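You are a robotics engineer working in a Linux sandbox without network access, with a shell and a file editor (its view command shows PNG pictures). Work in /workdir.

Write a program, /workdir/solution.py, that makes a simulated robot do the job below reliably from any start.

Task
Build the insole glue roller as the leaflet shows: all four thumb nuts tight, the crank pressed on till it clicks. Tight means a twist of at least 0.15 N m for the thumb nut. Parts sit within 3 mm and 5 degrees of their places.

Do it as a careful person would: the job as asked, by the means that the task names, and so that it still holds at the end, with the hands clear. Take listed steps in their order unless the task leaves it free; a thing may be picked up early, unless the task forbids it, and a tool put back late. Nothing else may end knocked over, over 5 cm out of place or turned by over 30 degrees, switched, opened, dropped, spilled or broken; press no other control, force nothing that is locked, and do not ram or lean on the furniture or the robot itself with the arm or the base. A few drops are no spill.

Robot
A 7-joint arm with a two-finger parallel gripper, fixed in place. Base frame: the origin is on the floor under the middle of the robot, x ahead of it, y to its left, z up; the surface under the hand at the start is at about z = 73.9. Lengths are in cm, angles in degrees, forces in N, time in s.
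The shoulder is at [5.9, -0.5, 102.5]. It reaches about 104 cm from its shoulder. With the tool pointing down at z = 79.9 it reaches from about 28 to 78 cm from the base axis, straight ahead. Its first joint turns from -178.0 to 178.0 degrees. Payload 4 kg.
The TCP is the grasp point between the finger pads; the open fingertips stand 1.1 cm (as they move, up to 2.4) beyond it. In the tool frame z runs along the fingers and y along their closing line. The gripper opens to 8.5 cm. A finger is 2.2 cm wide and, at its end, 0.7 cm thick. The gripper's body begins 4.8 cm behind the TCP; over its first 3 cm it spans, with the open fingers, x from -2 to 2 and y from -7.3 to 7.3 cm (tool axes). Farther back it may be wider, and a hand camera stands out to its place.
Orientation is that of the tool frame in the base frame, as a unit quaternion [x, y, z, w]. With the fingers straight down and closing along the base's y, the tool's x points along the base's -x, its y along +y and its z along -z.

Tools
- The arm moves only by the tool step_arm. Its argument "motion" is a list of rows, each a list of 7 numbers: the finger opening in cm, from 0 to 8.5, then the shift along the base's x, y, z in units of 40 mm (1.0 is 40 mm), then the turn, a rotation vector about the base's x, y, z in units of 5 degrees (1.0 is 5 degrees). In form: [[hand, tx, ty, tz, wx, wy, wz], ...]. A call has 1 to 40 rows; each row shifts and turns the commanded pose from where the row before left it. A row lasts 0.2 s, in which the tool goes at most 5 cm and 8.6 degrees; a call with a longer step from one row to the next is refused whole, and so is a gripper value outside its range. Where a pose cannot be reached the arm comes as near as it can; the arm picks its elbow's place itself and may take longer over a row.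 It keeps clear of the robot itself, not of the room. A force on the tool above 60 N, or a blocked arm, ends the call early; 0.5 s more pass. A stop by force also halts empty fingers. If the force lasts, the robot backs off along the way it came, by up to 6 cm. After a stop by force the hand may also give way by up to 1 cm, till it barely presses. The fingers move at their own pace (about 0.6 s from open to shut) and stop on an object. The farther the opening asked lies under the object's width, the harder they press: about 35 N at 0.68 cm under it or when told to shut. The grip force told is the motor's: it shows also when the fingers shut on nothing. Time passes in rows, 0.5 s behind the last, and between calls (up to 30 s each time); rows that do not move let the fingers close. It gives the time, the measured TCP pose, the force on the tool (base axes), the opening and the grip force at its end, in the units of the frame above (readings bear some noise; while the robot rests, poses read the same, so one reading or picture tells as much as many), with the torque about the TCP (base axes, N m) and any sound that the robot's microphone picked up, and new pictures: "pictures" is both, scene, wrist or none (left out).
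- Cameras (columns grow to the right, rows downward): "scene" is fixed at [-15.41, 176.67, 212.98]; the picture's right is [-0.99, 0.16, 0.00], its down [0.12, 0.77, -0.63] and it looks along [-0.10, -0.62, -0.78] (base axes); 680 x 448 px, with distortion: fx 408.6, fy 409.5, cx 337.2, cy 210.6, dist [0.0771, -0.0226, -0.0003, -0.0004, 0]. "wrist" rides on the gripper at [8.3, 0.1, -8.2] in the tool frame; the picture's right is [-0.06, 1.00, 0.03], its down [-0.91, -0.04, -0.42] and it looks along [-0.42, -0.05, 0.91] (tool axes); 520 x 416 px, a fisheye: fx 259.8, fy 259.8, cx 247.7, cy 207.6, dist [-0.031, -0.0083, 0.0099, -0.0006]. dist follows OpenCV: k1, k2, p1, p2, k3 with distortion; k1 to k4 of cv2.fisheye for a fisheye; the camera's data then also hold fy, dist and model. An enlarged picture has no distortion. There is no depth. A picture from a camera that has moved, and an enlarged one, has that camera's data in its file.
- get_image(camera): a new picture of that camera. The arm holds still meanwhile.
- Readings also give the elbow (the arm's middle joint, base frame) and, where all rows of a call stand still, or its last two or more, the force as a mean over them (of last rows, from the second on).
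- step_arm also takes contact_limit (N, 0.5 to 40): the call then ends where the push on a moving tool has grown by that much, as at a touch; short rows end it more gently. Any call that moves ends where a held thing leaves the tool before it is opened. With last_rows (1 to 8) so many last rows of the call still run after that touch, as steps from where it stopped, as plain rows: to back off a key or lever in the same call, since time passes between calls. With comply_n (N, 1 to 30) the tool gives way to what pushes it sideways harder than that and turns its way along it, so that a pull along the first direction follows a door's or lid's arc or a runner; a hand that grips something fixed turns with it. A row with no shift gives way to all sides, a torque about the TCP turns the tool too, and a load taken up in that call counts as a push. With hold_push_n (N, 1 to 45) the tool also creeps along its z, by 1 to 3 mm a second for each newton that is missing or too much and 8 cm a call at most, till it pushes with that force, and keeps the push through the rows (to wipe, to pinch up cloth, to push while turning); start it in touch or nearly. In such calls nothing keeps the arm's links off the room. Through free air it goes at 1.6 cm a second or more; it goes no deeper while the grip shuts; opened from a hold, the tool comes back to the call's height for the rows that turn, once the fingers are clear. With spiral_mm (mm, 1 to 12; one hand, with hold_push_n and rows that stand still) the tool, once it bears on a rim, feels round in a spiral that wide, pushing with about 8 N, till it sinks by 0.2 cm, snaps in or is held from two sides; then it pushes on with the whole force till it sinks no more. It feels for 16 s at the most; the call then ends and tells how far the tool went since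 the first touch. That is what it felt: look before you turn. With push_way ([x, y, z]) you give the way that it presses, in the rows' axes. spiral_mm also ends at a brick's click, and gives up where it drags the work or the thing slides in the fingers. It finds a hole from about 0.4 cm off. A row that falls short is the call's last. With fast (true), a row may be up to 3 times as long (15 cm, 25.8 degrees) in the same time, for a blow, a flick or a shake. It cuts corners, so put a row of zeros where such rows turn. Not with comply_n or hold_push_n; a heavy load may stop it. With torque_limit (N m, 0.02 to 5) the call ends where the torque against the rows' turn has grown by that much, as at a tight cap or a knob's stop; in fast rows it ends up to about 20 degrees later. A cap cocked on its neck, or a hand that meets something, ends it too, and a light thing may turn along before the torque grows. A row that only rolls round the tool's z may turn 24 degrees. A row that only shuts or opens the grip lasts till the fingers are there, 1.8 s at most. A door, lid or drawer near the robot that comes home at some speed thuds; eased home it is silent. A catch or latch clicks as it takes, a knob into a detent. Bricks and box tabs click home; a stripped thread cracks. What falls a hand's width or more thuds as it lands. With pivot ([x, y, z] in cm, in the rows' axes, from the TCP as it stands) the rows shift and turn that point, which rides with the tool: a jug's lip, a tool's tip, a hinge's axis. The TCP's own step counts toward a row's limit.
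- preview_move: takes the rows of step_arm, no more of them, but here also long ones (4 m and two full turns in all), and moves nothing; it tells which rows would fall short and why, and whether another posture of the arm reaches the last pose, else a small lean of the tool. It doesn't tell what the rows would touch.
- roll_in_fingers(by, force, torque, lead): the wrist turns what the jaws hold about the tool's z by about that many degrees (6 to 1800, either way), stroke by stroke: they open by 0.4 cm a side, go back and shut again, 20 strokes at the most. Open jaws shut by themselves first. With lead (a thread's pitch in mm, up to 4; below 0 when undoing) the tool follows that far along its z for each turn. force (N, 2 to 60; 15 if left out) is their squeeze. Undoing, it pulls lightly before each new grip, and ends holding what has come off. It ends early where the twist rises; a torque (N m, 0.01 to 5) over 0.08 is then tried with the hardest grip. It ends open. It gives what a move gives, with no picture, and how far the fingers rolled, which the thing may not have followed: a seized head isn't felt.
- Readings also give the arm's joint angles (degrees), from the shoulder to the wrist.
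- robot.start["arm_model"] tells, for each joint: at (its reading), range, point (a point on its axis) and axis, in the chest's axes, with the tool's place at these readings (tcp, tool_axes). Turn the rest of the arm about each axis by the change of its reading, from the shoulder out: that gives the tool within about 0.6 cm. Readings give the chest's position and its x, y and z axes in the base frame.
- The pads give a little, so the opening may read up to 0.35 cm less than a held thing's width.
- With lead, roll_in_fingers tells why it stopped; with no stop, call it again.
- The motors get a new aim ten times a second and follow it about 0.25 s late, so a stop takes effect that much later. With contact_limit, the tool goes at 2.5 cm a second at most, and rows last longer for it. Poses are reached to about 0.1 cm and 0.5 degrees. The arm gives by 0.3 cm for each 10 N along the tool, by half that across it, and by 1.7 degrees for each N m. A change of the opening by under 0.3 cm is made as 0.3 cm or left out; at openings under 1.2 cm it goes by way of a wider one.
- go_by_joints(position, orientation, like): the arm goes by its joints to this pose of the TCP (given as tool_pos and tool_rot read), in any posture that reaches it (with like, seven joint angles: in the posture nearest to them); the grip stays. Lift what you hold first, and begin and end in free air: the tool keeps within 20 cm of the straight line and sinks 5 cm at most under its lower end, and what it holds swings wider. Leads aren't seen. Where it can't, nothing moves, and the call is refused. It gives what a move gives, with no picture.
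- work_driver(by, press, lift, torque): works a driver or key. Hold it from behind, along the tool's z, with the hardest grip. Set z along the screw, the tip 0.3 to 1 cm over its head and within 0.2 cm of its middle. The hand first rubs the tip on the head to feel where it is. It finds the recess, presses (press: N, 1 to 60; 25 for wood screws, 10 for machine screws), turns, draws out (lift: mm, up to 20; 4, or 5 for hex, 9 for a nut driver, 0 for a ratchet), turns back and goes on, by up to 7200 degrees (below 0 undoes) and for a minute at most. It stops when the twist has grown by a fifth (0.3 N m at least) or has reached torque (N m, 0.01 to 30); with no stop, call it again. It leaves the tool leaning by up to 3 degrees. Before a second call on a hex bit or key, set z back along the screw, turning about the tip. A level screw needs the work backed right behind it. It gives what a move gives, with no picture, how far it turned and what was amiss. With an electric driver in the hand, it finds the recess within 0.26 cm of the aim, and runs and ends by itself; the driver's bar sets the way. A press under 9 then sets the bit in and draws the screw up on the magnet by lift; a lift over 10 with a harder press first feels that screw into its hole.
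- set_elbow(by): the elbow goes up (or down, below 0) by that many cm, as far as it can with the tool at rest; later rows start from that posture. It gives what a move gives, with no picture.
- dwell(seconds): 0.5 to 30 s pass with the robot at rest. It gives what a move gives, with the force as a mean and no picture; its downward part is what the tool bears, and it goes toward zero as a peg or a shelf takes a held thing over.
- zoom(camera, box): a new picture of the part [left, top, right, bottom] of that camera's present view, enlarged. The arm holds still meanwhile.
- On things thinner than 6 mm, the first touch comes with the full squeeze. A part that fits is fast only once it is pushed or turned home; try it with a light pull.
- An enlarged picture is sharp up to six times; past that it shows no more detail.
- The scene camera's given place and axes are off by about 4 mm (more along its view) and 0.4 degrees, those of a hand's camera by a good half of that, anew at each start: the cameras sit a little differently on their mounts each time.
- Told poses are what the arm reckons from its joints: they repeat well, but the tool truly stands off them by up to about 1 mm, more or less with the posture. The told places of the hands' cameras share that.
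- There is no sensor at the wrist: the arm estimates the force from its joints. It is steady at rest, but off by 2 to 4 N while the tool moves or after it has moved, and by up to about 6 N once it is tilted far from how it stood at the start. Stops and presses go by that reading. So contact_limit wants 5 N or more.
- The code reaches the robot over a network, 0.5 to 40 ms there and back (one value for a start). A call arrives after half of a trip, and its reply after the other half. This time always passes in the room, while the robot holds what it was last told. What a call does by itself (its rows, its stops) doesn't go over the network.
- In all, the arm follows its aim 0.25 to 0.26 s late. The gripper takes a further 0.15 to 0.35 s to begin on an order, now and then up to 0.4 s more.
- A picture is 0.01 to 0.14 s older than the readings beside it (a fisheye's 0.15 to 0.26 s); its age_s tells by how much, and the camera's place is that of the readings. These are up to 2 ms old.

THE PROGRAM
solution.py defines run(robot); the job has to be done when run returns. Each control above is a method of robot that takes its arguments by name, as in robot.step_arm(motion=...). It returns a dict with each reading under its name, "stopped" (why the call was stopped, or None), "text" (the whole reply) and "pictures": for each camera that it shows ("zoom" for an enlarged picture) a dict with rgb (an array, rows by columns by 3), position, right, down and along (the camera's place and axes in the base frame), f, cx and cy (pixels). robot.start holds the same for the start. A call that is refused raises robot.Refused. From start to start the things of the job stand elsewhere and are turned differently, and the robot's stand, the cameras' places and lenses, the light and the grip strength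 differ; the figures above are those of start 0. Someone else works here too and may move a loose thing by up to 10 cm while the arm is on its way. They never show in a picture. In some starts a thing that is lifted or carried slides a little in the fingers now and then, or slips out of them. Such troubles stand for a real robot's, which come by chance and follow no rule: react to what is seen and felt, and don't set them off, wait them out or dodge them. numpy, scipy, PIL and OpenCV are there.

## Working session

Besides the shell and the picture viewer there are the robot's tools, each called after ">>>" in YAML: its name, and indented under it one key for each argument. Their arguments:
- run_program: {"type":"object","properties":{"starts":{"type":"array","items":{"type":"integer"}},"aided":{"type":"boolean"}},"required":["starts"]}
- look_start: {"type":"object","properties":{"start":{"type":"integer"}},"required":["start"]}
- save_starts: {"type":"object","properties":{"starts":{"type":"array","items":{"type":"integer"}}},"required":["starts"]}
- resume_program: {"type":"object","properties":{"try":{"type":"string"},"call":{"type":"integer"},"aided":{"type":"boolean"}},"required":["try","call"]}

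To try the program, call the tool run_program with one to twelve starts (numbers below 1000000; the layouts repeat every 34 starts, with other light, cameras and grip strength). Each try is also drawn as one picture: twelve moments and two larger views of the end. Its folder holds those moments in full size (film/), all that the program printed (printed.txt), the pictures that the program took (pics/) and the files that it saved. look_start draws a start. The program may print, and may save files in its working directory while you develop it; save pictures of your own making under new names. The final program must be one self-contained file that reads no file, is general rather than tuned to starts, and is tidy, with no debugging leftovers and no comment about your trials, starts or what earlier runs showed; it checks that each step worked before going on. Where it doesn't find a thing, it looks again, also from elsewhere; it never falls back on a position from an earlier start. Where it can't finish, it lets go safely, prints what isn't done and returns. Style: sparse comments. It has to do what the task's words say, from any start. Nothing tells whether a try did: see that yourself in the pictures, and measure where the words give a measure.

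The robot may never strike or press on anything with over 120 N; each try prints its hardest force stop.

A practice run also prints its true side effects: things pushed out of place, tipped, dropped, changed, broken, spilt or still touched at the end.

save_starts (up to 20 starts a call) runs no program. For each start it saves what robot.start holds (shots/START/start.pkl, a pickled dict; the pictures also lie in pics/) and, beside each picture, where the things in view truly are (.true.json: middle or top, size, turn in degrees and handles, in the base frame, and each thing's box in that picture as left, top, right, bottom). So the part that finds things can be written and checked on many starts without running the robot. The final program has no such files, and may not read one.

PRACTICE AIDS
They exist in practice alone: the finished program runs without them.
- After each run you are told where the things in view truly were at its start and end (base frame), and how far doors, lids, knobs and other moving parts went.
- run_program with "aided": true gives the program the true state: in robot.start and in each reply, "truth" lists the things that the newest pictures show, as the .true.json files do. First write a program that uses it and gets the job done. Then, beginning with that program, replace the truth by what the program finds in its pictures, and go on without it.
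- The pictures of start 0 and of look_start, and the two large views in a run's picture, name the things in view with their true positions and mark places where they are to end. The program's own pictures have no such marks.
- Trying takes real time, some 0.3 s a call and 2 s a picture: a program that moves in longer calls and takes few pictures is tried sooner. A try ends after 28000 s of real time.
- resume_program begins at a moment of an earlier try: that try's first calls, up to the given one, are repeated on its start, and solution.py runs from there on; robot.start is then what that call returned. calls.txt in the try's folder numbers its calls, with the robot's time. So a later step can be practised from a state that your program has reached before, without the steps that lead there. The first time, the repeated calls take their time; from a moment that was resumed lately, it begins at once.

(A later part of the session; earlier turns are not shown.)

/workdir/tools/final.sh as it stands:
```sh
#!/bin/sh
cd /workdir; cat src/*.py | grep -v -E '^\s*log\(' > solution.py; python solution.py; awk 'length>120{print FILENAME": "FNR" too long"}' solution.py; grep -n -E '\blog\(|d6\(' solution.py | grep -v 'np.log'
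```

View /workdir/tmp/a.png

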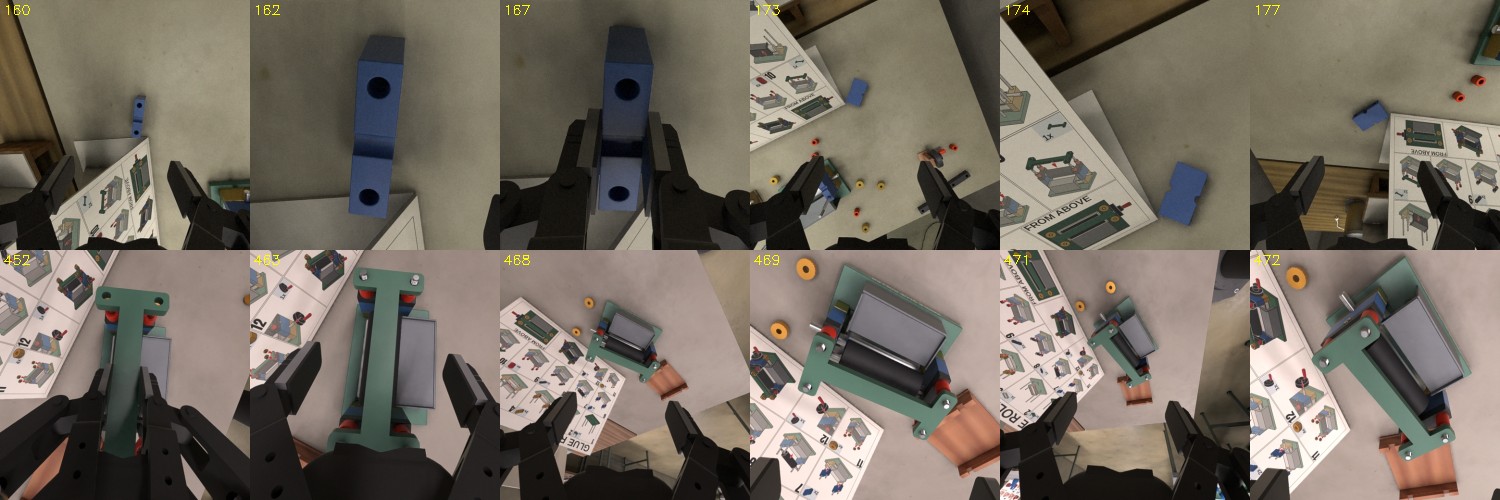

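```bash
cd /workdir && sh tools/final.sh; cp solution.py tmp/final_b.py; diff tmp/final_a.py solution.py; grep -n -E 'open\(|pickle|truth|_Done' solution.py
```

```text
395a396,399
>     def oblong(self):
>         return self.spins <= 2 and self.shape is not CRANK
> 
>     @property
995a1000,1003
>     def under_leaflet(self, point):
>         tent = self.leaflet_points()
>         return ((norm((tent - point)[:, :2], axis=1) < 1.2) & (tent[:, 2] > self.table + 12)).any()
> 
1077c1085,1086
<             self.add(thing)
---
>             if thing.kind.colour != "grey" or not self.under_leaflet(thing.centre):
>                 self.add(thing)
1329a1339,1343
> def rocked(tool, by):
>     """The hand leaned along its closing line; a narrow part tips along with it when the fingers shut."""
>     return turn(by * unit(np.cross(Z, tool[:3, 1])), apply(tool, 1.7 * Z)) @ tool if by else tool
> 
> 
1358c1372
<     def postures(self, kind, grip, targets):
---
>     def postures(self, kind, grip, targets, rocks=(0,)):
1361,1362c1375,1376
<         for target, pose, way in targets:
<             for tool in pose @ np.array(kind.symmetries) @ grip.pose:
---
>         for (target, pose, way), rock in itertools.product(targets, rocks):
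>             for tool in (rocked(square, rock) for square in pose @ np.array(kind.symmetries) @ grip.pose):
1370c1384
<                     found.append((cost, tool, target))
---
>                     found.append((cost + 3 * bool(rock) + abs(rock) / 4, tool, target))
1375c1389,1390
<         for cost, tool, thing in self.postures(kind, grip, targets):
---
>         rocks = (0, -7, 7, -14, 14) if least < 0 and grip.width < 3 and kind.oblong else (0,)
>         for cost, tool, thing in self.postures(kind, grip, targets, rocks):
1495,1496c1510,1512
<                 free = clearance(others, [(thing.kind.shape, shift(5 * way) @ thing.pose)]) - abs(tilt) / 50
<                 found.append((free + way @ unit(inward) * max(0, norm(inward) - 60) / 6, start, shift(6 * way) @ start))
---
>                 free = clearance(others, [(thing.kind.shape, shift(5 * way) @ thing.pose)])
>                 nearer = way @ unit(inward) * max(0, norm(inward) - 60) / 6
>                 found.append((free - 5 * (free < 0) + nearer - abs(tilt) / 50, start, shift(6 * way) @ start))
1508a1525
>         self.regripping = False
1725a1743,1746
>         self.regripping = kind.oblong and self.seen is None and not self.regripping
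>         if self.regripping:
>             self.let_go(plan.pick.gap)
>             raise Trouble(f"the {kind.name} is not held where it should be")
```

>>> run_program:
  starts: [5012,5013,5014,5015,5016,5017,5018,5019,5020,5021,5022,5023]

```text
start 5012: the program ran to its end; ended at 1659 s after 480 calls; force stops 0; side effects: none; picture: runs/030_start5012/film.png
truly, at the start (base frame, cm): glue roller base middle [40.1, 45.1, 82.3], turned 143.0 degrees; glue trough middle [26.3, 39.4, 75.6], turned -49.0 degrees; bottom bearing middle [55.9, 48.3, 76.1], turned -112.0 degrees; bottom bearing middle [64.1, 39.8, 76.1], turned -42.0 degrees; ribbed roller middle [20.4, 62.2, 77.5], turned -133.0 degrees; feed plate middle [36.0, 25.1, 77.5], turned -50.0 degrees; middle bearing middle [47.3, 22.2, 76.7], turned -23.0 degrees; middle bearing middle [78.3, 34.8, 76.7], turned -59.0 degrees; rubber roller middle [24.9, 68.7, 77.5], turned 47.0 degrees; bearing cover middle [79.9, 19.6, 75.3], turned 91.0 degrees; bearing cover middle [53.7, 17.2, 75.3], turned 129.0 degrees; buffer sleeve middle [48.3, 11.7, 75.5], turned 167.0 degrees; buffer sleeve middle [46.8, 52.3, 75.5], turned -75.0 degrees; buffer sleeve middle [69.3, 30.0, 75.5], turned -148.0 degrees; buffer sleeve middle [53.2, 33.7, 75.5], turned 15.0 degrees; top bridge middle [13.9, 49.4, 75.0], turned -145.0 degrees
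truly, at the end (base frame, cm): glue roller base middle [40.1, 45.1, 82.3], turned 143.0 degrees; glue trough middle [39.2, 44.1, 77.2], turned -37.0 degrees; bottom bearing middle [33.0, 48.7, 77.7], turned -37.0 degrees; bottom bearing middle [45.5, 39.2, 77.7], turned -37.0 degrees; ribbed roller middle [38.4, 44.6, 79.2], turned 53.0 degrees; feed plate middle [42.3, 48.1, 79.1], turned 143.0 degrees; middle bearing middle [45.5, 39.3, 81.5], turned -37.0 degrees; middle bearing middle [32.9, 48.7, 81.5], turned -37.0 degrees; rubber roller middle [39.1, 44.0, 83.7], turned 53.0 degrees; bearing cover middle [45.5, 39.3, 84.5], turned 143.0 degrees; bearing cover middle [33.0, 48.7, 84.5], turned 143.0 degrees; buffer sleeve middle [43.9, 37.1, 86.3], turned -140.0 degrees; buffer sleeve middle [47.1, 41.4, 86.3], turned -66.0 degrees; buffer sleeve middle [34.6, 50.9, 86.3], turned -109.0 degrees; buffer sleeve middle [31.3, 46.5, 86.3], turned 31.0 degrees; top bridge middle [39.3, 44.0, 87.8], turned 143.0 degrees
The glue roller is built: all four thumb nuts are tight and the crank has clicked on.

start 5013: the program ran to its end; ended at 1735 s after 519 calls; force stops 0; side effects: none; picture: runs/030_start5013/film.png
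truly, at the start (base frame, cm): glue roller base middle [27.7, 45.2, 82.7], turned -44.0 degrees; glue trough middle [10.9, 42.0, 76.0], turned 124.0 degrees; bottom bearing middle [35.1, 54.8, 76.5], turned -100.0 degrees; bottom bearing middle [47.5, 12.4, 76.5], turned -176.0 degrees; ribbed roller middle [8.0, 62.5, 77.9], turned -128.0 degrees; feed plate middle [30.9, 25.2, 77.9], turned -2.0 degrees; middle bearing middle [50.2, 41.0, 77.1], turned 130.0 degrees; middle bearing middle [58.0, 29.7, 77.1], turned 72.0 degrees; rubber roller middle [12.0, 69.3, 77.9], turned 52.0 degrees; bearing cover middle [62.1, 11.8, 75.7], turned -71.0 degrees; bearing cover middle [46.2, 25.7, 75.7], turned -54.0 degrees; buffer sleeve middle [31.1, 63.0, 75.9], turned -103.0 degrees; buffer sleeve middle [45.9, 51.2, 75.9], turned 85.0 degrees; buffer sleeve middle [49.9, 46.4, 75.9], turned -113.0 degrees; buffer sleeve middle [39.1, 31.8, 75.9], turned 114.0 degrees; top bridge middle [-4.4, 54.7, 75.4], turned -19.0 degrees
truly, at the end (base frame, cm): glue roller base middle [27.7, 45.2, 82.7], turned -44.0 degrees; bottom bearing middle [23.2, 51.7, 78.1], turned -45.0 degrees; bottom bearing middle [34.3, 40.8, 78.1], turned 136.0 degrees; ribbed roller middle [29.5, 45.6, 79.6], turned -134.0 degrees; feed plate middle [25.1, 42.6, 79.5], turned -44.0 degrees; middle bearing middle [34.3, 40.8, 81.9], turned 136.0 degrees; middle bearing middle [23.2, 51.8, 81.9], turned 136.0 degrees; rubber roller middle [28.7, 46.4, 84.1], turned 46.0 degrees; bearing cover middle [23.2, 51.8, 84.9], turned -44.0 degrees; bearing cover middle [34.3, 40.8, 84.9], turned -44.0 degrees; buffer sleeve middle [25.0, 53.7, 86.7], turned -59.0 degrees; buffer sleeve middle [21.3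, 49.8, 86.7], turned 86.0 degrees; buffer sleeve middle [36.2, 42.7, 86.7], turned -112.0 degrees; buffer sleeve middle [32.4, 38.8, 86.7], turned 113.0 degrees; top bridge middle [28.7, 46.3, 88.2], turned -44.0 degrees; thumb nut middle [36.2, 42.7, 89.5], turned 158.0 degrees
The glue roller is built: all four thumb nuts are tight and the crank has clicked on.

start 5014: the program ran to its end; ended at 1699 s after 510 calls; force stops 0; side effects: none; picture: runs/030_start5014/film.png
truly, at the start (base frame, cm): glue roller base middle [46.8, 20.8, 82.5], turned -72.0 degrees; glue trough middle [29.5, 26.8, 75.7], turned -76.0 degrees; bottom bearing middle [60.1, 26.8, 76.2], turned -91.0 degrees; bottom bearing middle [56.1, -0.7, 76.2], turned -165.0 degrees; ribbed roller middle [43.4, 46.9, 77.6], turned -173.0 degrees; feed plate middle [32.3, 10.3, 77.7], turned -92.0 degrees; middle bearing middle [31.2, -8.0, 76.9], turned 147.0 degrees; middle bearing middle [57.2, -23.8, 76.9], turned -110.0 degrees; rubber roller middle [51.0, 49.0, 77.6], turned 7.0 degrees; bearing cover middle [51.0, -1.2, 75.4], turned 166.0 degrees; bearing cover middle [62.8, -17.3, 75.4], turned -138.0 degrees; buffer sleeve middle [57.5, -13.2, 75.6], turned -56.0 degrees; buffer sleeve middle [60.1, 15.3, 75.6], turned -163.0 degrees; buffer sleeve middle [37.9, -4.1, 75.6], turned -104.0 degrees; buffer sleeve middle [55.0, -8.7, 75.6], turned -158.0 degrees; top bridge middle [30.8, 49.7, 75.1], turned -90.0 degrees
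truly, at the end (base frame, cm): glue roller base middle [46.8, 20.8, 82.5], turned -72.0 degrees; bottom bearing middle [50.6, 13.9, 77.8], turned -71.0 degrees; bottom bearing middle [45.7, 28.8, 77.8], turned -72.0 degrees; ribbed roller middle [48.5, 20.4, 79.4], turned -161.0 degrees; feed plate middle [43.3, 19.7, 79.3], turned -72.0 degrees; middle bearing middle [50.7, 13.9, 81.7], turned 108.0 degrees; middle bearing middle [45.7, 28.8, 81.7], turned -72.0 degrees; rubber roller middle [48.2, 21.4, 83.8], turned -162.0 degrees; bearing cover middle [50.7, 13.9, 84.7], turned 109.0 degrees; bearing cover middle [45.7, 28.8, 84.7], turned -72.0 degrees; buffer sleeve middle [43.1, 27.9, 86.5], turned -5.0 degrees; buffer sleeve middle [53.2, 14.8, 86.5], turned 176.0 degrees; buffer sleeve middle [48.1, 13.1, 86.5], turned -52.0 degrees; buffer sleeve middle [48.3, 29.5, 86.5], turned -103.0 degrees; top bridge middle [48.2, 21.3, 88.0], turned 109.0 degrees; thumb nut middle [48.3, 29.6, 89.3], turned -139.0 degrees
The glue roller is built: all four thumb nuts are tight and the crank has clicked on.

start 5015: the program ran to its end; ended at 1915 s after 569 calls; force stops 0; side effects: none; picture: runs/030_start5015/film.png
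truly, at the start (base frame, cm): glue roller base middle [49.6, 39.4, 81.2], turned -100.0 degrees; glue trough middle [32.6, 34.0, 74.5], turned 108.0 degrees; bottom bearing middle [47.0, 7.2, 75.0], turned 125.0 degrees; bottom bearing middle [61.2, 17.0, 75.0], turned 5.0 degrees; ribbed roller middle [34.1, 57.7, 76.4], turned -145.0 degrees; feed plate middle [42.5, 16.2, 76.4], turned 130.0 degrees; middle bearing middle [84.1, 6.6, 75.6], turned 140.0 degrees; middle bearing middle [84.5, 14.1, 75.6], turned 84.0 degrees; rubber roller middle [39.9, 63.1, 76.4], turned 35.0 degrees; bearing cover middle [71.4, 18.2, 74.2], turned -18.0 degrees; bearing cover middle [73.9, 32.7, 74.2], turned -54.0 degrees; buffer sleeve middle [86.2, 23.3, 74.4], turned 176.0 degrees; buffer sleeve middle [55.5, 20.8, 74.4], turned 17.0 degrees; buffer sleeve middle [70.6, -12.5, 74.4], turned -82.0 degrees; top bridge middle [26.6, 44.9, 73.9], turned -138.0 degrees; thumb nut middle [60.2, 3.0, 74.1], turned -22.0 degrees
truly, at the end (base frame, cm): glue roller base middle [49.6, 39.4, 81.2], turned -100.0 degrees; bottom bearing middle [52.3, 46.8, 76.6], turned 80.0 degrees; bottom bearing middle [49.7, 31.4, 76.6], turned -100.0 degrees; ribbed roller middle [50.8, 38.1, 78.1], turned 170.0 degrees; feed plate middle [46.0, 40.0, 78.0], turned -100.0 degrees; middle bearing middle [49.7, 31.5, 80.4], turned -100.0 degrees; middle bearing middle [52.3, 46.9, 80.4], turned 80.0 degrees; rubber roller middle [51.0, 39.2, 82.6], turned 170.0 degrees; bearing cover middle [49.7, 31.5, 83.4], turned 80.0 degrees; bearing cover middle [52.3, 46.8, 83.4], turned -100.0 degrees; buffer sleeve middle [55.0, 46.4, 85.2], turned -92.0 degrees; buffer sleeve middle [47.0, 31.9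, 85.2], turned 13.0 degrees; buffer sleeve middle [49.7, 47.3, 85.2], turned -2.0 degrees; buffer sleeve middle [52.4, 31.0, 85.2], turned -47.0 degrees; top bridge middle [51.0, 39.1, 86.7], turned -100.0 degrees; thumb nut middle [49.7, 47.3, 88.0], turned 13.0 degrees
The glue roller is built: all four thumb nuts are tight and the crank has clicked on.

start 5016: the program ran to its end; ended at 1633 s after 464 calls; force stops 0; side effects: none; picture: runs/030_start5016/film.png
truly, at the start (base frame, cm): glue roller base middle [50.1, 8.6, 81.2], turned -91.0 degrees; glue trough middle [36.1, 21.1, 74.4], turned 161.0 degrees; bottom bearing middle [48.6, -15.6, 74.9], turned -11.0 degrees; bottom bearing middle [37.5, -37.1, 74.9], turned 111.0 degrees; ribbed roller middle [52.3, 36.2, 76.3], turned 177.0 degrees; feed plate middle [33.9, 7.7, 76.4], turned -89.0 degrees; middle bearing middle [34.4, -16.1, 75.6], turned -121.0 degrees; middle bearing middle [38.6, -4.0, 75.6], turned -14.0 degrees; rubber roller middle [60.2, 36.8, 76.3], turned -3.0 degrees; bearing cover middle [37.8, -26.2, 74.1], turned 121.0 degrees; bearing cover middle [74.9, -14.8, 74.1], turned -28.0 degrees; buffer sleeve middle [50.6, -7.9, 74.3], turned 62.0 degrees; buffer sleeve middle [32.1, -4.3, 74.3], turned -158.0 degrees; buffer sleeve middle [56.4, -7.8, 74.3], turned 12.0 degrees; buffer sleeve middle [50.9, -26.5, 74.3], turned 64.0 degrees; top bridge middle [39.1, 38.4, 73.8], turned -117.0 degrees
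truly, at the end (base frame, cm): glue roller base middle [50.1, 8.6, 81.2], turned -91.0 degrees; bottom bearing middle [51.4, 0.8, 76.5], turned -91.0 degrees; bottom bearing middle [51.7, 16.4, 76.5], turned 89.0 degrees; ribbed roller middle [51.5, 7.6, 78.1], turned 179.0 degrees; feed plate middle [46.4, 8.7, 78.0], turned -92.0 degrees; middle bearing middle [51.4, 0.8, 80.4], turned -91.0 degrees; middle bearing middle [51.7, 16.4, 80.4], turned -91.0 degrees; rubber roller middle [51.5, 8.6, 82.5], turned -1.0 degrees; bearing cover middle [51.4, 0.8, 83.4], turned 89.0 degrees; bearing cover middle [51.7, 16.4, 83.4], turned 89.0 degrees; buffer sleeve middle [49.0, 16.5, 85.2], turned 155.0 degrees; buffer sleeve middle [48.7, 0.8, 85.2], turned -142.0 degrees; buffer sleeve middle [54.3, 16.3, 85.2], turned 13.0 degrees; buffer sleeve middle [54.1, 0.7, 85.2], turned 97.0 degrees; top bridge middle [51.5, 8.5, 86.7], turned -91.0 degrees; thumb nut middle [48.7, 0.8, 88.0], turned 113.0 degrees
The glue roller is built: all four thumb nuts are tight and the crank has clicked on.

start 5017: the program ran to its end; ended at 2085 s after 654 calls; force stops 0; side effects: none; picture: runs/030_start5017/film.png
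truly, at the start (base frame, cm): glue roller base middle [35.6, 46.4, 81.3], turned 71.0 degrees; glue trough middle [18.2, 34.1, 74.6], turned -17.0 degrees; bottom bearing middle [42.7, 25.9, 75.1], turned 53.0 degrees; bottom bearing middle [48.1, 6.7, 75.1], turned -135.0 degrees; ribbed roller middle [14.6, 55.9, 76.5], turned -129.0 degrees; feed plate middle [29.4, 23.5, 76.5], turned -33.0 degrees; middle bearing middle [52.7, 15.7, 75.7], turned 156.0 degrees; middle bearing middle [51.9, 36.7, 75.7], turned 154.0 degrees; rubber roller middle [18.7, 62.7, 76.5], turned 51.0 degrees; bearing cover middle [65.9, 17.6, 74.3], turned -145.0 degrees; bearing cover middle [78.7, 35.1, 74.3], turned -145.0 degrees; buffer sleeve middle [42.5, 15.1, 74.5], turned 115.0 degrees; buffer sleeve middle [49.8, 46.0, 74.5], turned -85.0 degrees; buffer sleeve middle [51.8, 28.8, 74.5], turned -151.0 degrees; buffer sleeve middle [64.3, 35.1, 74.5], turned 60.0 degrees; top bridge middle [3.8, 45.8, 74.0], turned -56.0 degrees
truly, at the end (base frame, cm): glue roller base middle [35.6, 46.4, 81.3], turned 71.0 degrees; glue trough middle [34.2, 46.9, 76.2], turned -109.0 degrees; bottom bearing middle [31.6, 39.5, 76.7], turned 71.0 degrees; bottom bearing middle [36.8, 54.3, 76.7], turned -110.0 degrees; ribbed roller middle [34.6, 47.8, 78.2], turned -19.0 degrees; feed plate middle [39.1, 45.3, 78.1], turned 71.0 degrees; middle bearing middle [31.6, 39.5, 80.5], turned -110.0 degrees; middle bearing middle [36.8, 54.3, 80.5], turned -110.0 degrees; rubber roller middle [34.2, 46.9, 82.7], turned -19.0 degrees; bearing cover middle [31.6, 39.5, 83.5], turned -110.0 degrees; bearing cover middle [36.8, 54.2, 83.5], turned -109.0 degrees; buffer sleeve middle [39.4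, 53.3, 85.3], turned -26.0 degrees; buffer sleeve middle [34.2, 38.6, 85.3], turned -125.0 degrees; buffer sleeve middle [34.2, 55.2, 85.3], turned 101.0 degrees; top bridge middle [34.3, 46.9, 86.8], turned -109.0 degrees; thumb nut middle [34.2, 55.1, 88.1], turned -61.0 degrees
The glue roller is built: all four thumb nuts are tight and the crank has clicked on.

start 5018: the program ran to its end; ended at 1680 s after 485 calls; force stops 0; side effects: none; picture: runs/030_start5018/film.png
truly, at the start (base frame, cm): glue roller base middle [47.4, 31.4, 81.2], turned -66.0 degrees; glue trough middle [33.8, 24.2, 74.5], turned -133.0 degrees; bottom bearing middle [75.1, 1.5, 75.0], turned -39.0 degrees; bottom bearing middle [65.5, 13.8, 75.0], turned -108.0 degrees; ribbed roller middle [33.9, 50.4, 76.4], turned -145.0 degrees; feed plate middle [39.9, 14.7, 76.5], turned -41.0 degrees; middle bearing middle [45.4, 0.6, 75.6], turned -163.0 degrees; middle bearing middle [53.0, 11.7, 75.6], turned 122.0 degrees; rubber roller middle [39.7, 55.7, 76.4], turned 35.0 degrees; bearing cover middle [58.0, 3.4, 74.2], turned -152.0 degrees; bearing cover middle [56.0, -6.0, 74.2], turned -165.0 degrees; buffer sleeve middle [88.0, 19.4, 74.4], turned 70.0 degrees; buffer sleeve middle [54.7, 38.1, 74.4], turned -85.0 degrees; buffer sleeve middle [62.6, -16.6, 74.4], turned 12.0 degrees; top bridge middle [25.9, 39.9, 73.9], turned -65.0 degrees; thumb nut middle [86.4, 11.6, 74.2], turned -19.0 degrees
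truly, at the end (base frame, cm): glue roller base middle [47.4, 31.4, 81.2], turned -66.0 degrees; bottom bearing middle [45.5, 39.1, 76.6], turned -66.0 degrees; bottom bearing middle [51.9, 24.9, 76.6], turned -66.0 degrees; ribbed roller middle [49.2, 31.1, 78.2], turned -156.0 degrees; feed plate middle [44.1, 29.9, 78.1], turned -66.0 degrees; middle bearing middle [45.5, 39.1, 80.4], turned -66.0 degrees; middle bearing middle [52.0, 24.9, 80.4], turned 114.0 degrees; rubber roller middle [48.8, 31.9, 82.6], turned 24.0 degrees; bearing cover middle [52.0, 24.9, 83.5], turned -66.0 degrees; bearing cover middle [45.5, 39.1, 83.5], turned -66.0 degrees; buffer sleeve middle [48.0, 40.3, 85.3], turned 61.0 degrees; buffer sleeve middle [43.0, 38.0, 85.3], turned -88.0 degrees; buffer sleeve middle [49.4, 23.8, 85.3], turned -144.0 degrees; buffer sleeve middle [54.4, 25.9, 85.3], turned 47.0 degrees; top bridge middle [48.7, 32.0, 86.8], turned -66.0 degrees; thumb nut middle [48.0, 40.2, 88.1], turned 18.0 degrees
The glue roller is built: all four thumb nuts are tight and the crank has clicked on.

start 5019: the program ran to its end; ended at 4445 s after 1648 calls; force stops 0; side effects: none; picture: runs/030_start5019/film.png
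truly, at the start (base frame, cm): glue roller base middle [49.8, 52.8, 82.5], turned -38.0 degrees; glue trough middle [32.5, 40.4, 75.8], turned -120.0 degrees; bottom bearing middle [57.7, 19.2, 76.3], turned 145.0 degrees; bottom bearing middle [53.0, 34.1, 76.3], turned 141.0 degrees; ribbed roller middle [28.9, 64.0, 77.7], turned -138.0 degrees; feed plate middle [46.2, 24.0, 77.7], turned -68.0 degrees; middle bearing middle [64.5, 33.0, 76.9], turned -45.0 degrees; middle bearing middle [75.1, 25.5, 76.9], turned 25.0 degrees; rubber roller middle [34.1, 70.0, 77.7], turned 42.0 degrees; bearing cover middle [49.0, 14.7, 75.5], turned -74.0 degrees; bearing cover middle [45.7, 37.1, 75.5], turned 32.0 degrees; buffer sleeve middle [77.1, 35.0, 75.7], turned 3.0 degrees; buffer sleeve middle [67.2, 30.1, 75.7], turned 17.0 degrees; buffer sleeve middle [83.0, 16.6, 75.7], turned -158.0 degrees; buffer sleeve middle [61.0, 36.4, 75.7], turned 128.0 degrees; top bridge middle [17.2, 56.8, 75.2], turned -19.0 degrees
truly, at the end (base frame, cm): glue roller base middle [56.6, 54.9, 82.5], turned -51.0 degrees; glue trough middle [57.8, 55.8, 77.4], turned -51.0 degrees; bottom bearing middle [62.6, 49.7, 77.9], turned 129.0 degrees; bottom bearing middle [52.9, 61.8, 77.9], turned 129.0 degrees; ribbed roller middle [58.4, 55.0, 79.4], turned -141.0 degrees; feed plate middle [53.7, 52.6, 79.3], turned -51.0 degrees; middle bearing middle [62.7, 49.6, 81.7], turned -51.0 degrees; middle bearing middle [52.9, 61.8, 81.7], turned -51.0 degrees; rubber roller middle [57.9, 55.7, 83.9], turned 39.0 degrees; bearing cover middle [62.7, 49.6, 84.7], turned -51.0 degrees; bearing cover middle [52.9, 61.8, 84.7], turned 129.0 degrees; buffer sleeve middle [50.8, 60.1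, 86.5], turned 18.0 degrees; buffer sleeve middle [60.5, 48.0, 86.5], turned 122.0 degrees; top bridge middle [57.8, 55.8, 88.0], turned -51.0 degrees; thumb nut middle [60.5, 48.0, 89.4], turned -69.0 degrees; thumb nut middle [55.0, 63.5, 89.4], turned -73.0 degrees
Stopped, because the thumb nut does not go on. Not built in: 1 x thumb nut, 1 x crank.

start 5020: the program ran to its end; ended at 1701 s after 487 calls; force stops 0; side effects: none; picture: runs/030_start5020/film.png
truly, at the start (base frame, cm): glue roller base middle [54.2, 26.3, 81.8], turned -9.0 degrees; glue trough middle [31.8, 30.8, 75.1], turned -10.0 degrees; bottom bearing middle [36.1, -2.8, 75.6], turned 133.0 degrees; bottom bearing middle [47.8, 5.5, 75.6], turned -99.0 degrees; ribbed roller middle [44.1, 45.9, 77.0], turned -169.0 degrees; feed plate middle [33.0, 8.0, 77.1], turned -82.0 degrees; middle bearing middle [49.9, -5.5, 76.2], turned -48.0 degrees; middle bearing middle [56.0, 5.1, 76.2], turned 17.0 degrees; rubber roller middle [51.6, 48.5, 77.0], turned 11.0 degrees; bearing cover middle [36.3, -8.9, 74.8], turned 144.0 degrees; bearing cover middle [58.3, -4.0, 74.8], turned -166.0 degrees; buffer sleeve middle [35.1, 22.9, 75.0], turned -87.0 degrees; buffer sleeve middle [60.1, -19.0, 75.0], turned -52.0 degrees; buffer sleeve middle [39.1, -20.6, 75.0], turned -9.0 degrees; buffer sleeve middle [42.1, -17.5, 75.0], turned 39.0 degrees; top bridge middle [28.9, 54.2, 74.5], turned 44.0 degrees
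truly, at the end (base frame, cm): glue roller base middle [54.2, 26.3, 81.8], turned -9.0 degrees; glue trough middle [54.5, 27.7, 76.7], turned -9.0 degrees; bottom bearing middle [62.2, 26.4, 77.2], turned 170.0 degrees; bottom bearing middle [46.7, 29.0, 77.2], turned -9.0 degrees; ribbed roller middle [55.4, 27.5, 78.8], turned -100.0 degrees; feed plate middle [53.6, 22.7, 78.7], turned -9.0 degrees; middle bearing middle [62.2, 26.4, 81.0], turned -10.0 degrees; middle bearing middle [46.7, 29.0, 81.0], turned 171.0 degrees; rubber roller middle [54.4, 27.7, 83.2], turned -99.0 degrees; bearing cover middle [62.1, 26.5, 84.1], turned 170.0 degrees; bearing cover middle [46.7, 29.0, 84.1], turned 171.0 degrees; buffer sleeve middle [47.2, 31.7, 85.8], turned -97.0 degrees; buffer sleeve middle [46.3, 26.4, 85.8], turned -2.0 degrees; buffer sleeve middle [62.6, 29.2, 85.8], turned 55.0 degrees; buffer sleeve middle [61.7, 23.8, 85.8], turned 44.0 degrees; top bridge middle [54.5, 27.8, 87.3], turned -9.0 degrees
The glue roller is built: all four thumb nuts are tight and the crank has clicked on.

start 5021: the program ran to its end; ended at 1721 s after 482 calls; force stops 0; side effects: none; picture: runs/030_start5021/film.png
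truly, at the start (base frame, cm): glue roller base middle [37.7, 54.5, 80.9], turned -20.0 degrees; glue trough middle [16.3, 50.3, 74.1], turned -160.0 degrees; bottom bearing middle [24.6, 45.7, 74.6], turned -26.0 degrees; bottom bearing middle [74.2, 45.2, 74.6], turned 115.0 degrees; ribbed roller middle [18.1, 69.1, 76.0], turned -130.0 degrees; feed plate middle [30.6, 37.3, 76.1], turned -31.0 degrees; middle bearing middle [69.2, 37.4, 75.3], turned 26.0 degrees; middle bearing middle [64.0, 10.3, 75.3], turned -75.0 degrees; rubber roller middle [22.3, 75.8, 76.0], turned 50.0 degrees; bearing cover middle [56.2, 48.9, 73.8], turned -111.0 degrees; bearing cover middle [54.4, 34.5, 73.8], turned 140.0 degrees; buffer sleeve middle [72.8, 18.4, 74.0], turned -125.0 degrees; buffer sleeve middle [47.1, 38.7, 74.0], turned 30.0 degrees; buffer sleeve middle [53.5, 18.4, 74.0], turned 122.0 degrees; buffer sleeve middle [64.1, 33.1, 74.0], turned -149.0 degrees; top bridge middle [0.4, 62.8, 73.5], turned -44.0 degrees
truly, at the end (base frame, cm): glue roller base middle [37.7, 54.5, 80.9], turned -20.0 degrees; bottom bearing middle [30.9, 58.6, 76.2], turned -20.0 degrees; bottom bearing middle [45.6, 53.1, 76.2], turned 160.0 degrees; feed plate middle [36.5, 51.1, 77.7], turned -20.0 degrees; middle bearing middle [45.6, 53.2, 80.1], turned -20.0 degrees; middle bearing middle [30.9, 58.5, 80.1], turned -20.0 degrees; rubber roller middle [38.2, 55.9, 82.2], turned 70.0 degrees; bearing cover middle [45.6, 53.2, 83.1], turned -20.0 degrees; bearing cover middle [30.9, 58.6, 83.1], turned 160.0 degrees; buffer sleeve middle [46.4, 55.7, 84.9], turned -71.0 degrees; buffer sleeve middle [44.6, 50.7, 84.9], turned 55.0 degrees; buffer sleeve middle [30.0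, 56.0, 84.9], turned 176.0 degrees; buffer sleeve middle [31.9, 61.1, 84.9], turned -125.0 degrees; top bridge middle [38.2, 55.9, 86.4], turned 160.0 degrees; thumb nut middle [30.0, 56.0, 87.7], turned -20.0 degrees; thumb nut middle [31.9, 61.1, 87.7], turned 70.0 degrees
The glue roller is built: all four thumb nuts are tight and the crank has clicked on.

start 5022: the program ran to its end; ended at 1760 s after 506 calls; force stops 0; side effects: none; picture: runs/030_start5022/film.png
truly, at the start (base frame, cm): glue roller base middle [59.3, -16.5, 81.6], turned 135.0 degrees; glue trough middle [44.8, -1.4, 74.9], turned -86.0 degrees; bottom bearing middle [54.9, -31.6, 75.4], turned -150.0 degrees; bottom bearing middle [29.9, -57.6, 75.4], turned 144.0 degrees; ribbed roller middle [63.3, 7.5, 76.8], turned 149.0 degrees; feed plate middle [38.7, -12.5, 76.8], turned -43.0 degrees; middle bearing middle [31.0, -16.7, 76.0], turned 72.0 degrees; middle bearing middle [44.5, -30.0, 76.0], turned -102.0 degrees; rubber roller middle [70.6, 4.3, 76.8], turned -31.0 degrees; bearing cover middle [37.3, -33.2, 74.6], turned -82.0 degrees; bearing cover middle [13.6, -45.9, 74.6], turned 61.0 degrees; buffer sleeve middle [50.5, -45.7, 74.8], turned -74.0 degrees; buffer sleeve middle [12.8, -40.7, 74.8], turned -1.0 degrees; buffer sleeve middle [39.9, -43.6, 74.8], turned -129.0 degrees; buffer sleeve middle [46.2, -50.4, 74.8], turned 53.0 degrees; top bridge middle [53.9, 16.3, 74.3], turned 29.0 degrees
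truly, at the end (base frame, cm): glue roller base middle [59.3, -16.5, 81.6], turned 135.0 degrees; bottom bearing middle [52.7, -12.0, 77.0], turned -45.0 degrees; bottom bearing middle [63.8, -23.1, 77.0], turned 135.0 degrees; ribbed roller middle [57.5, -16.8, 78.5], turned 45.0 degrees; feed plate middle [61.9, -13.9, 78.4], turned 135.0 degrees; middle bearing middle [63.8, -23.1, 80.8], turned 135.0 degrees; middle bearing middle [52.7, -12.0, 80.8], turned -45.0 degrees; rubber roller middle [58.2, -17.6, 83.0], turned -135.0 degrees; bearing cover middle [63.8, -23.1, 83.8], turned -45.0 degrees; bearing cover middle [52.8, -12.0, 83.8], turned 134.0 degrees; buffer sleeve middle [61.9, -25.0, 85.6], turned -59.0 degrees; buffer sleeve middle [50.7, -13.9, 85.6], turned 56.0 degrees; buffer sleeve middle [54.7, -10.1, 85.6], turned -127.0 degrees; buffer sleeve middle [65.7, -21.1, 85.6], turned 80.0 degrees; top bridge middle [58.2, -17.6, 87.1], turned -45.0 degrees; thumb nut middle [54.6, -10.1, 88.4], turned -16.0 degrees
The glue roller is built: all four thumb nuts are tight and the crank has clicked on.

start 5023: the program ran to its end; ended at 1732 s after 498 calls; force stops 0; side effects: none; picture: runs/030_start5023/film.png
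truly, at the start (base frame, cm): glue roller base middle [22.2, 45.6, 81.0], turned 53.0 degrees; glue trough middle [5.0, 48.3, 74.3], turned -46.0 degrees; bottom bearing middle [35.7, 36.4, 74.8], turned -29.0 degrees; bottom bearing middle [24.8, 21.5, 74.8], turned 59.0 degrees; ribbed roller middle [0.5, 62.7, 76.2], turned -125.0 degrees; feed plate middle [15.0, 32.5, 76.2], turned -32.0 degrees; middle bearing middle [33.2, 25.8, 75.4], turned 47.0 degrees; middle bearing middle [44.1, 43.7, 75.4], turned 162.0 degrees; rubber roller middle [4.1, 69.7, 76.2], turned 55.0 degrees; bearing cover middle [41.1, 13.6, 74.0], turned 45.0 degrees; bearing cover middle [56.0, 30.2, 74.0], turned -145.0 degrees; buffer sleeve middle [46.3, 38.0, 74.2], turned 86.0 degrees; buffer sleeve middle [36.1, 17.6, 74.2], turned 38.0 degrees; buffer sleeve middle [36.4, 44.3, 74.2], turned 155.0 degrees; buffer sleeve middle [61.7, 51.4, 74.2], turned -175.0 degrees; top bridge middle [-16.2, 55.2, 73.7], turned 124.0 degrees
truly, at the end (base frame, cm): glue roller base middle [22.2, 45.6, 81.0], turned 53.0 degrees; glue trough middle [21.1, 46.5, 75.9], turned -127.0 degrees; bottom bearing middle [25.8, 52.7, 76.4], turned 53.0 degrees; bottom bearing middle [16.4, 40.2, 76.4], turned 53.0 degrees; ribbed roller middle [21.8, 47.4, 77.9], turned -37.0 degrees; feed plate middle [25.2, 43.4, 77.8], turned 53.0 degrees; middle bearing middle [16.4, 40.2, 80.2], turned 53.0 degrees; middle bearing middle [25.8, 52.7, 80.2], turned -127.0 degrees; rubber roller middle [21.0, 46.5, 82.4], turned -37.0 degrees; bearing cover middle [16.4, 40.2, 83.2], turned -127.0 degrees; bearing cover middle [25.8, 52.7, 83.2], turned -127.0 degrees; buffer sleeve middle [27.9, 51.1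, 85.0], turned 109.0 degrees; buffer sleeve middle [23.6, 54.3, 85.0], turned 91.0 degrees; buffer sleeve middle [14.2, 41.8, 85.0], turned -137.0 degrees; buffer sleeve middle [18.5, 38.6, 85.0], turned -153.0 degrees; top bridge middle [21.1, 46.5, 86.5], turned 53.0 degrees
The glue roller is built: all four thumb nuts are tight and the crank has clicked on.
```

```bash
cd /workdir; ls runs | tail -30; ls runs/030_start5019 | head; ls runs/030_start5019/pics | wc -l; cat runs/030_start5019/printed.txt; cat tools/q.py; wc -l src/*
```

```text
028_start5004
028_start5005
028_start5006
028_start5007
028_start5008
028_start5009
028_start5010
028_start5011
029_start1247
029_start2155
029_start2556
029_start3000
029_start3034
029_start3047
029_start3049
029_start3058
029_start3061
029_start5006
030_start5012
030_start5013
030_start5014
030_start5015
030_start5016
030_start5017
030_start5018
030_start5019
030_start5020
030_start5021
030_start5022
030_start5023
calls.txt
film
film.png
pics
printed.txt
solution.py
1612
Stopped, because the thumb nut does not go on. Not built in: 1 x thumb nut, 1 x crank.
import sys,glob,cv2,numpy as np
r,a,b,s=sys.argv[1],*map(int,sys.argv[2:5])
fs=[f for f in sorted(glob.glob(f'/workdir/runs/{r}/pics/*.png')) if a<=int(f.split('/')[-1].split('_')[0])<=b]
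cols=1500//s; out=np.full((-(-len(fs)//cols)*s,cols*s,3),255,np.uint8)
for i,f in enumerate(fs):
    im=cv2.imread(f); k=s/max(im.shape[:2]); im=cv2.resize(im,None,fx=k,fy=k,interpolation=cv2.INTER_AREA)[:s,:s].copy()
    cv2.putText(im,f.split('/')[-1][:3],(3,16),0,0.55,(0,255,255),2)
    out[i//cols*s:i//cols*s+im.shape[0],i%cols*s:i%cols*s+im.shape[1]]=im
cv2.imwrite('/workdir/tmp/a.png',out)
   243 src/10_geom.py
    77 src/20_parts.py
   160 src/25_kinds.py
   233 src/30_vision.py
   222 src/40_scan.py
   153 src/45_bench.py
   237 src/50_arm.py
   191 src/55_plan.py
   196 src/60_eyes.py
   132 src/70_build.py
   202 src/80_main.py
  2046 total
```

```bash
cd /workdir; cat src/80_main*
```

```text
# ---------------------------------------------------------------- building

class Builder(Handler):
    """Puts the parts onto the base."""

    def __init__(self, robot):
        super().__init__(robot)
        self.given_up = Counter()

    def aim_at_seat(self, stop):
        """Looks at the load above its seat, and returns where the hand has to go."""
        back = shift(self.load.draw * self.bench.base.pose[:3, 0])
        self.travel(back @ stop.tool)
        self.look_at_load()
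        obstacles = self.bench.obstacles(self.bench.base.centre)
        fresh = self.planner.seat(self.load, self.grip, obstacles, like=stop)
        if fresh is NOWHERE:
            raise Trouble(f"the {self.load.name} has slid too far in the fingers")
        self.arm.move(self.raised(back @ fresh.tool), 1)
        return fresh

    def lower_into(self, stop, least=0.0):
        """Threads the load onto its seat and lowers it as far as the hand can go."""
        arm, kind = self.arm, self.load
        entry = kind.way_in(stop.target)
        for nudge in 0 * X, 0 * X, X, -X, Y, -Y:
            stop = self.aim_at_seat(stop)
            tool, depth = shift(0.13 * unit((stop.tool[:3, :3] @ nudge) * (X + Y))) @ stop.tool, max(stop.drop, least)
            heights = [entry + 0.4, max(entry - 0.5, depth), depth + 0.5, depth or -0.25]
            path = [arm.aim]
            for height, pace in zip(heights, (0.5, 0.16, 0.5, 0.16)):
                if tool[2, 3] + height < path[-1][2, 3]:
                    path += line(path[-1], shift(height * Z) @ tool, pace)
            arm.feel(path)
            left = arm.pose[2, 3] - tool[2, 3]
            log('  left', left, 'want', depth, 'entry', entry, arm.force)
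            self.check_hold()
            if left < depth + 0.4 or (kind.slides and left < min(entry - 0.8, 1.6)):
                return stop
            arm.move(self.raised(arm.aim), 1)
        raise Trouble(f"the {kind.name} does not go onto its seat")

    def off_seat(self, kind, seat):
        """How far short of its seat a part is seen, or None if it is not there."""
        pose, others = self.bench.base.pose @ seat, self.bench.bodies(self.bench.base.centre, 3)
        way, axes = X if kind.draw else Z, pose[:3, :3]
        picture = self.arm.zoom(apply(pose, kind.shape.hull), 25)
        near = picture.search(kind.shape, pose, np.outer(np.arange(0, 3.1, 0.1), axes @ way), [0 * Z], 0.15, others)[1]
        poses = [fit([picture], kind.shape, start, (*(0.02 + 0.3 * way), 0, 0, 0.3), axes, others=others)
                 for start in (pose, near)]
        scores = [picture.support(kind.shape, found, others, 0.15) + 0.05 * (found is poses[0]) for found in poses]
        log('  seen', d6(pose, poses[np.argmax(scores)])[[0, 1, 2, 5]], np.array(scores))
        return (inv(pose) @ poses[np.argmax(scores)])[:3, 3] @ way if max(scores) > 0.66 else None

    def put_on(self, stop):
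        stop = self.lower_into(stop, NUT_FREE * (self.load is nut))
        self.let_go(stop.gap)

    def mount(self, stop):
        """Brings the load onto its seat and sees that it sits there."""
        kind = self.load
        if kind is crank:
            self.press_on(stop)
        else:
            self.put_on(stop)
        self.arm.set_grip(OPEN, 4)
        off = self.off_seat(kind, stop.target)
        if off is None or off > 0.45 + NUT_FREE * (kind is nut):
            if off or kind.slides:
                short = shift((off or kind.way_in(stop.target) / 2) * (X if kind.draw else Z))
                self.bench.add(Thing(kind, self.bench.base.pose @ short @ stop.target, self.bench.table, SURE))
            raise Trouble(f"the {kind.name} does not sit on its seat")

    def tighten(self, seat):
        """Takes a nut that sits on its post along the post's axis and runs it down tight."""
        arm, reach = self.arm, fingertip(2.4) - 0.45
        middle = apply(self.bench.base.pose @ seat, (NUT_FREE + 0.9 + reach) * Z)
        tool = arm.leaned(hand_pose(middle, lean_and_yaw(arm.aim)[1]), reach)
        arm.grip = 3.4
        self.travel(tool)
        off = self.off_seat(nut, seat)
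        if off is None or arm.lower(shift(min(0, off - NUT_FREE) * Z) @ tool):
            raise Trouble("a thumb nut cannot be taken on its post")
        torque = 2 * TIGHT
        for _ in range(9):
            tight, off = arm.roll(1800, torque), self.off_seat(nut, seat)
            if off is None:
                raise Trouble("the thumb nut is not on its post")
            if tight and off < 0.3:
                return self.let_go(0.2)
            if tight:
                arm.roll(-270, torque)
            elif off < 0.05:
                torque = max(0.85 * torque, 1.3 * TIGHT)
        raise Trouble("a thumb nut does not get tight")

    def press_on(self, stop):
        """Slips the crank onto the shaft and pushes, step by step, till it clicks."""
        arm, axis = self.arm, self.bench.base.pose[:3, 0]
        back = shift(crank.draw * axis)
        for nudge in 0 * Z, Z, -Z, np.cross(Z, axis), np.cross(axis, Z):
            stop = self.aim_at_seat(stop)
            tool, arm.heard = shift(0.13 * nudge) @ stop.tool, ""
            if not arm.lower(back @ tool):
                arm.feel(line(arm.aim, tool, 0.16))
                self.check_hold()
                log('  in', d6(tool, arm.pose), arm.force)
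                if (arm.pose - tool)[:3, 3] @ axis < 1.1 and self.push_till_click(-axis):
                    break
                arm.move(back @ tool, 0.3)
            self.check_hold()
        else:
            raise Trouble("the crank does not click onto the shaft")
        arm.move(shift(ROLLER_PLAY * axis) @ arm.pose, 0.2, rest=2)
        arm.set_grip(self.grip.width + 0.8, 5)
        self.load = None
        arm.move(back @ tool, 0.5)
        arm.move(self.raised(arm.aim), 1.5, rest=2)

    def push_till_click(self, way):
        arm = self.arm
        for step in [0.15] * 6 + [0.3] * 13:
            log('  push', arm.force @ way, (arm.aim - arm.pose)[:3, 3] @ way, arm.pose[:3, 3] @ way, arm.heard)
            if arm.clicked:
                return True
            if arm.force @ way < -50 or arm.follow([shift(step * way) @ arm.aim] * 2):
                break
        return False

    def bring(self, kind):
        """Does the next thing that it takes to get a part of this kind onto a seat. Returns the seat once it is on."""
        bench = self.bench
        if bench.missing(kind) > self.given_up[kind] or not bench.all(kind):
            self.search(kind)
            self.given_up[kind] = bench.missing(kind)
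        things = [thing for thing in bench.all(kind) if bench.on_base(thing.centre)] or bench.all(kind)
        if not things:
            raise Stuck(f"no {kind.name} is to be seen")
        for thing in things:
            seat = bench.seat_under(thing)
            if not thing.checked:
                bench.things.remove(thing)
                if not self.examine(kind, thing.centre) and thing.score > 0.75:
                    bench.add(replace(thing, checked=True))
                return None
            if seat is not None and (kind is not crank or self.arm.clicked):
                bench.things.remove(thing)
                return seat
        plan = self.planner.next_move(things) or self.planner.make_room(things[0])
        if not plan:
            log('SHOVE', things[0].centre)
            return self.shove(things[0])
        direct = any(plan.place.target is seat for seat in kind.seats)
        log(kind.name, 'direct' if direct else 'RELAY', 'cost', plan.grip.cost, plan.pick.cost, plan.place.cost, 'w', plan.grip.width, 'tilt', angle(plan.pick.tool[:3, 2], -Z), angle(plan.place.tool[:3, 2], -Z), 'drop', plan.place.drop)
        with self.planner.trying(plan.pick.tool):
            if not self.take(plan):
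                return None
        if not direct:
            self.planner.failed.append(plan.place.tool)
            return self.set_down(plan.place)
        self.mount(plan.place)
        return plan.place.target

    def build_in(self, kind):
        stuck = 0
        for _ in range(30):
            try:
                seat = self.bring(kind)
                if seat is not None:
                    if kind is nut:
                        self.tighten(seat)
                    return self.bench.built.append((kind, seat))
            except Trouble as trouble:
                log('TROUBLE', trouble)
                stuck += isinstance(trouble, Stuck)
                if stuck > 2:
                    raise
                self.free_hand()
        raise Trouble(f"the {kind.name} does not go on")

    def build(self):
        self.find_base()
        self.take_stock()
        log('missing', [k.name for k in KINDS if self.bench.missing(k)])
        for kind in ORDER:
            self.arm.heard = ""
            while self.bench.open_seats(kind):
                self.build_in(kind)


def run(robot):
    builder = Builder(robot)
    try:
        builder.build()
        print("The glue roller is built: all four thumb nuts are tight and the crank has clicked on.")
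    except Exception as trouble:
        with suppress(Exception):
            builder.free_hand()
        left = ", ".join(f"{len(builder.bench.open_seats(k))} x {k.name}" for k in ORDER if builder.bench.open_seats(k))
        print(f"Stopped, because {trouble}. Not built in: {left}.")
    with suppress(Trouble, robot.Refused):
        builder.arm.move(builder.raised(builder.arm.aim, OVER_POSTS + 10))
```

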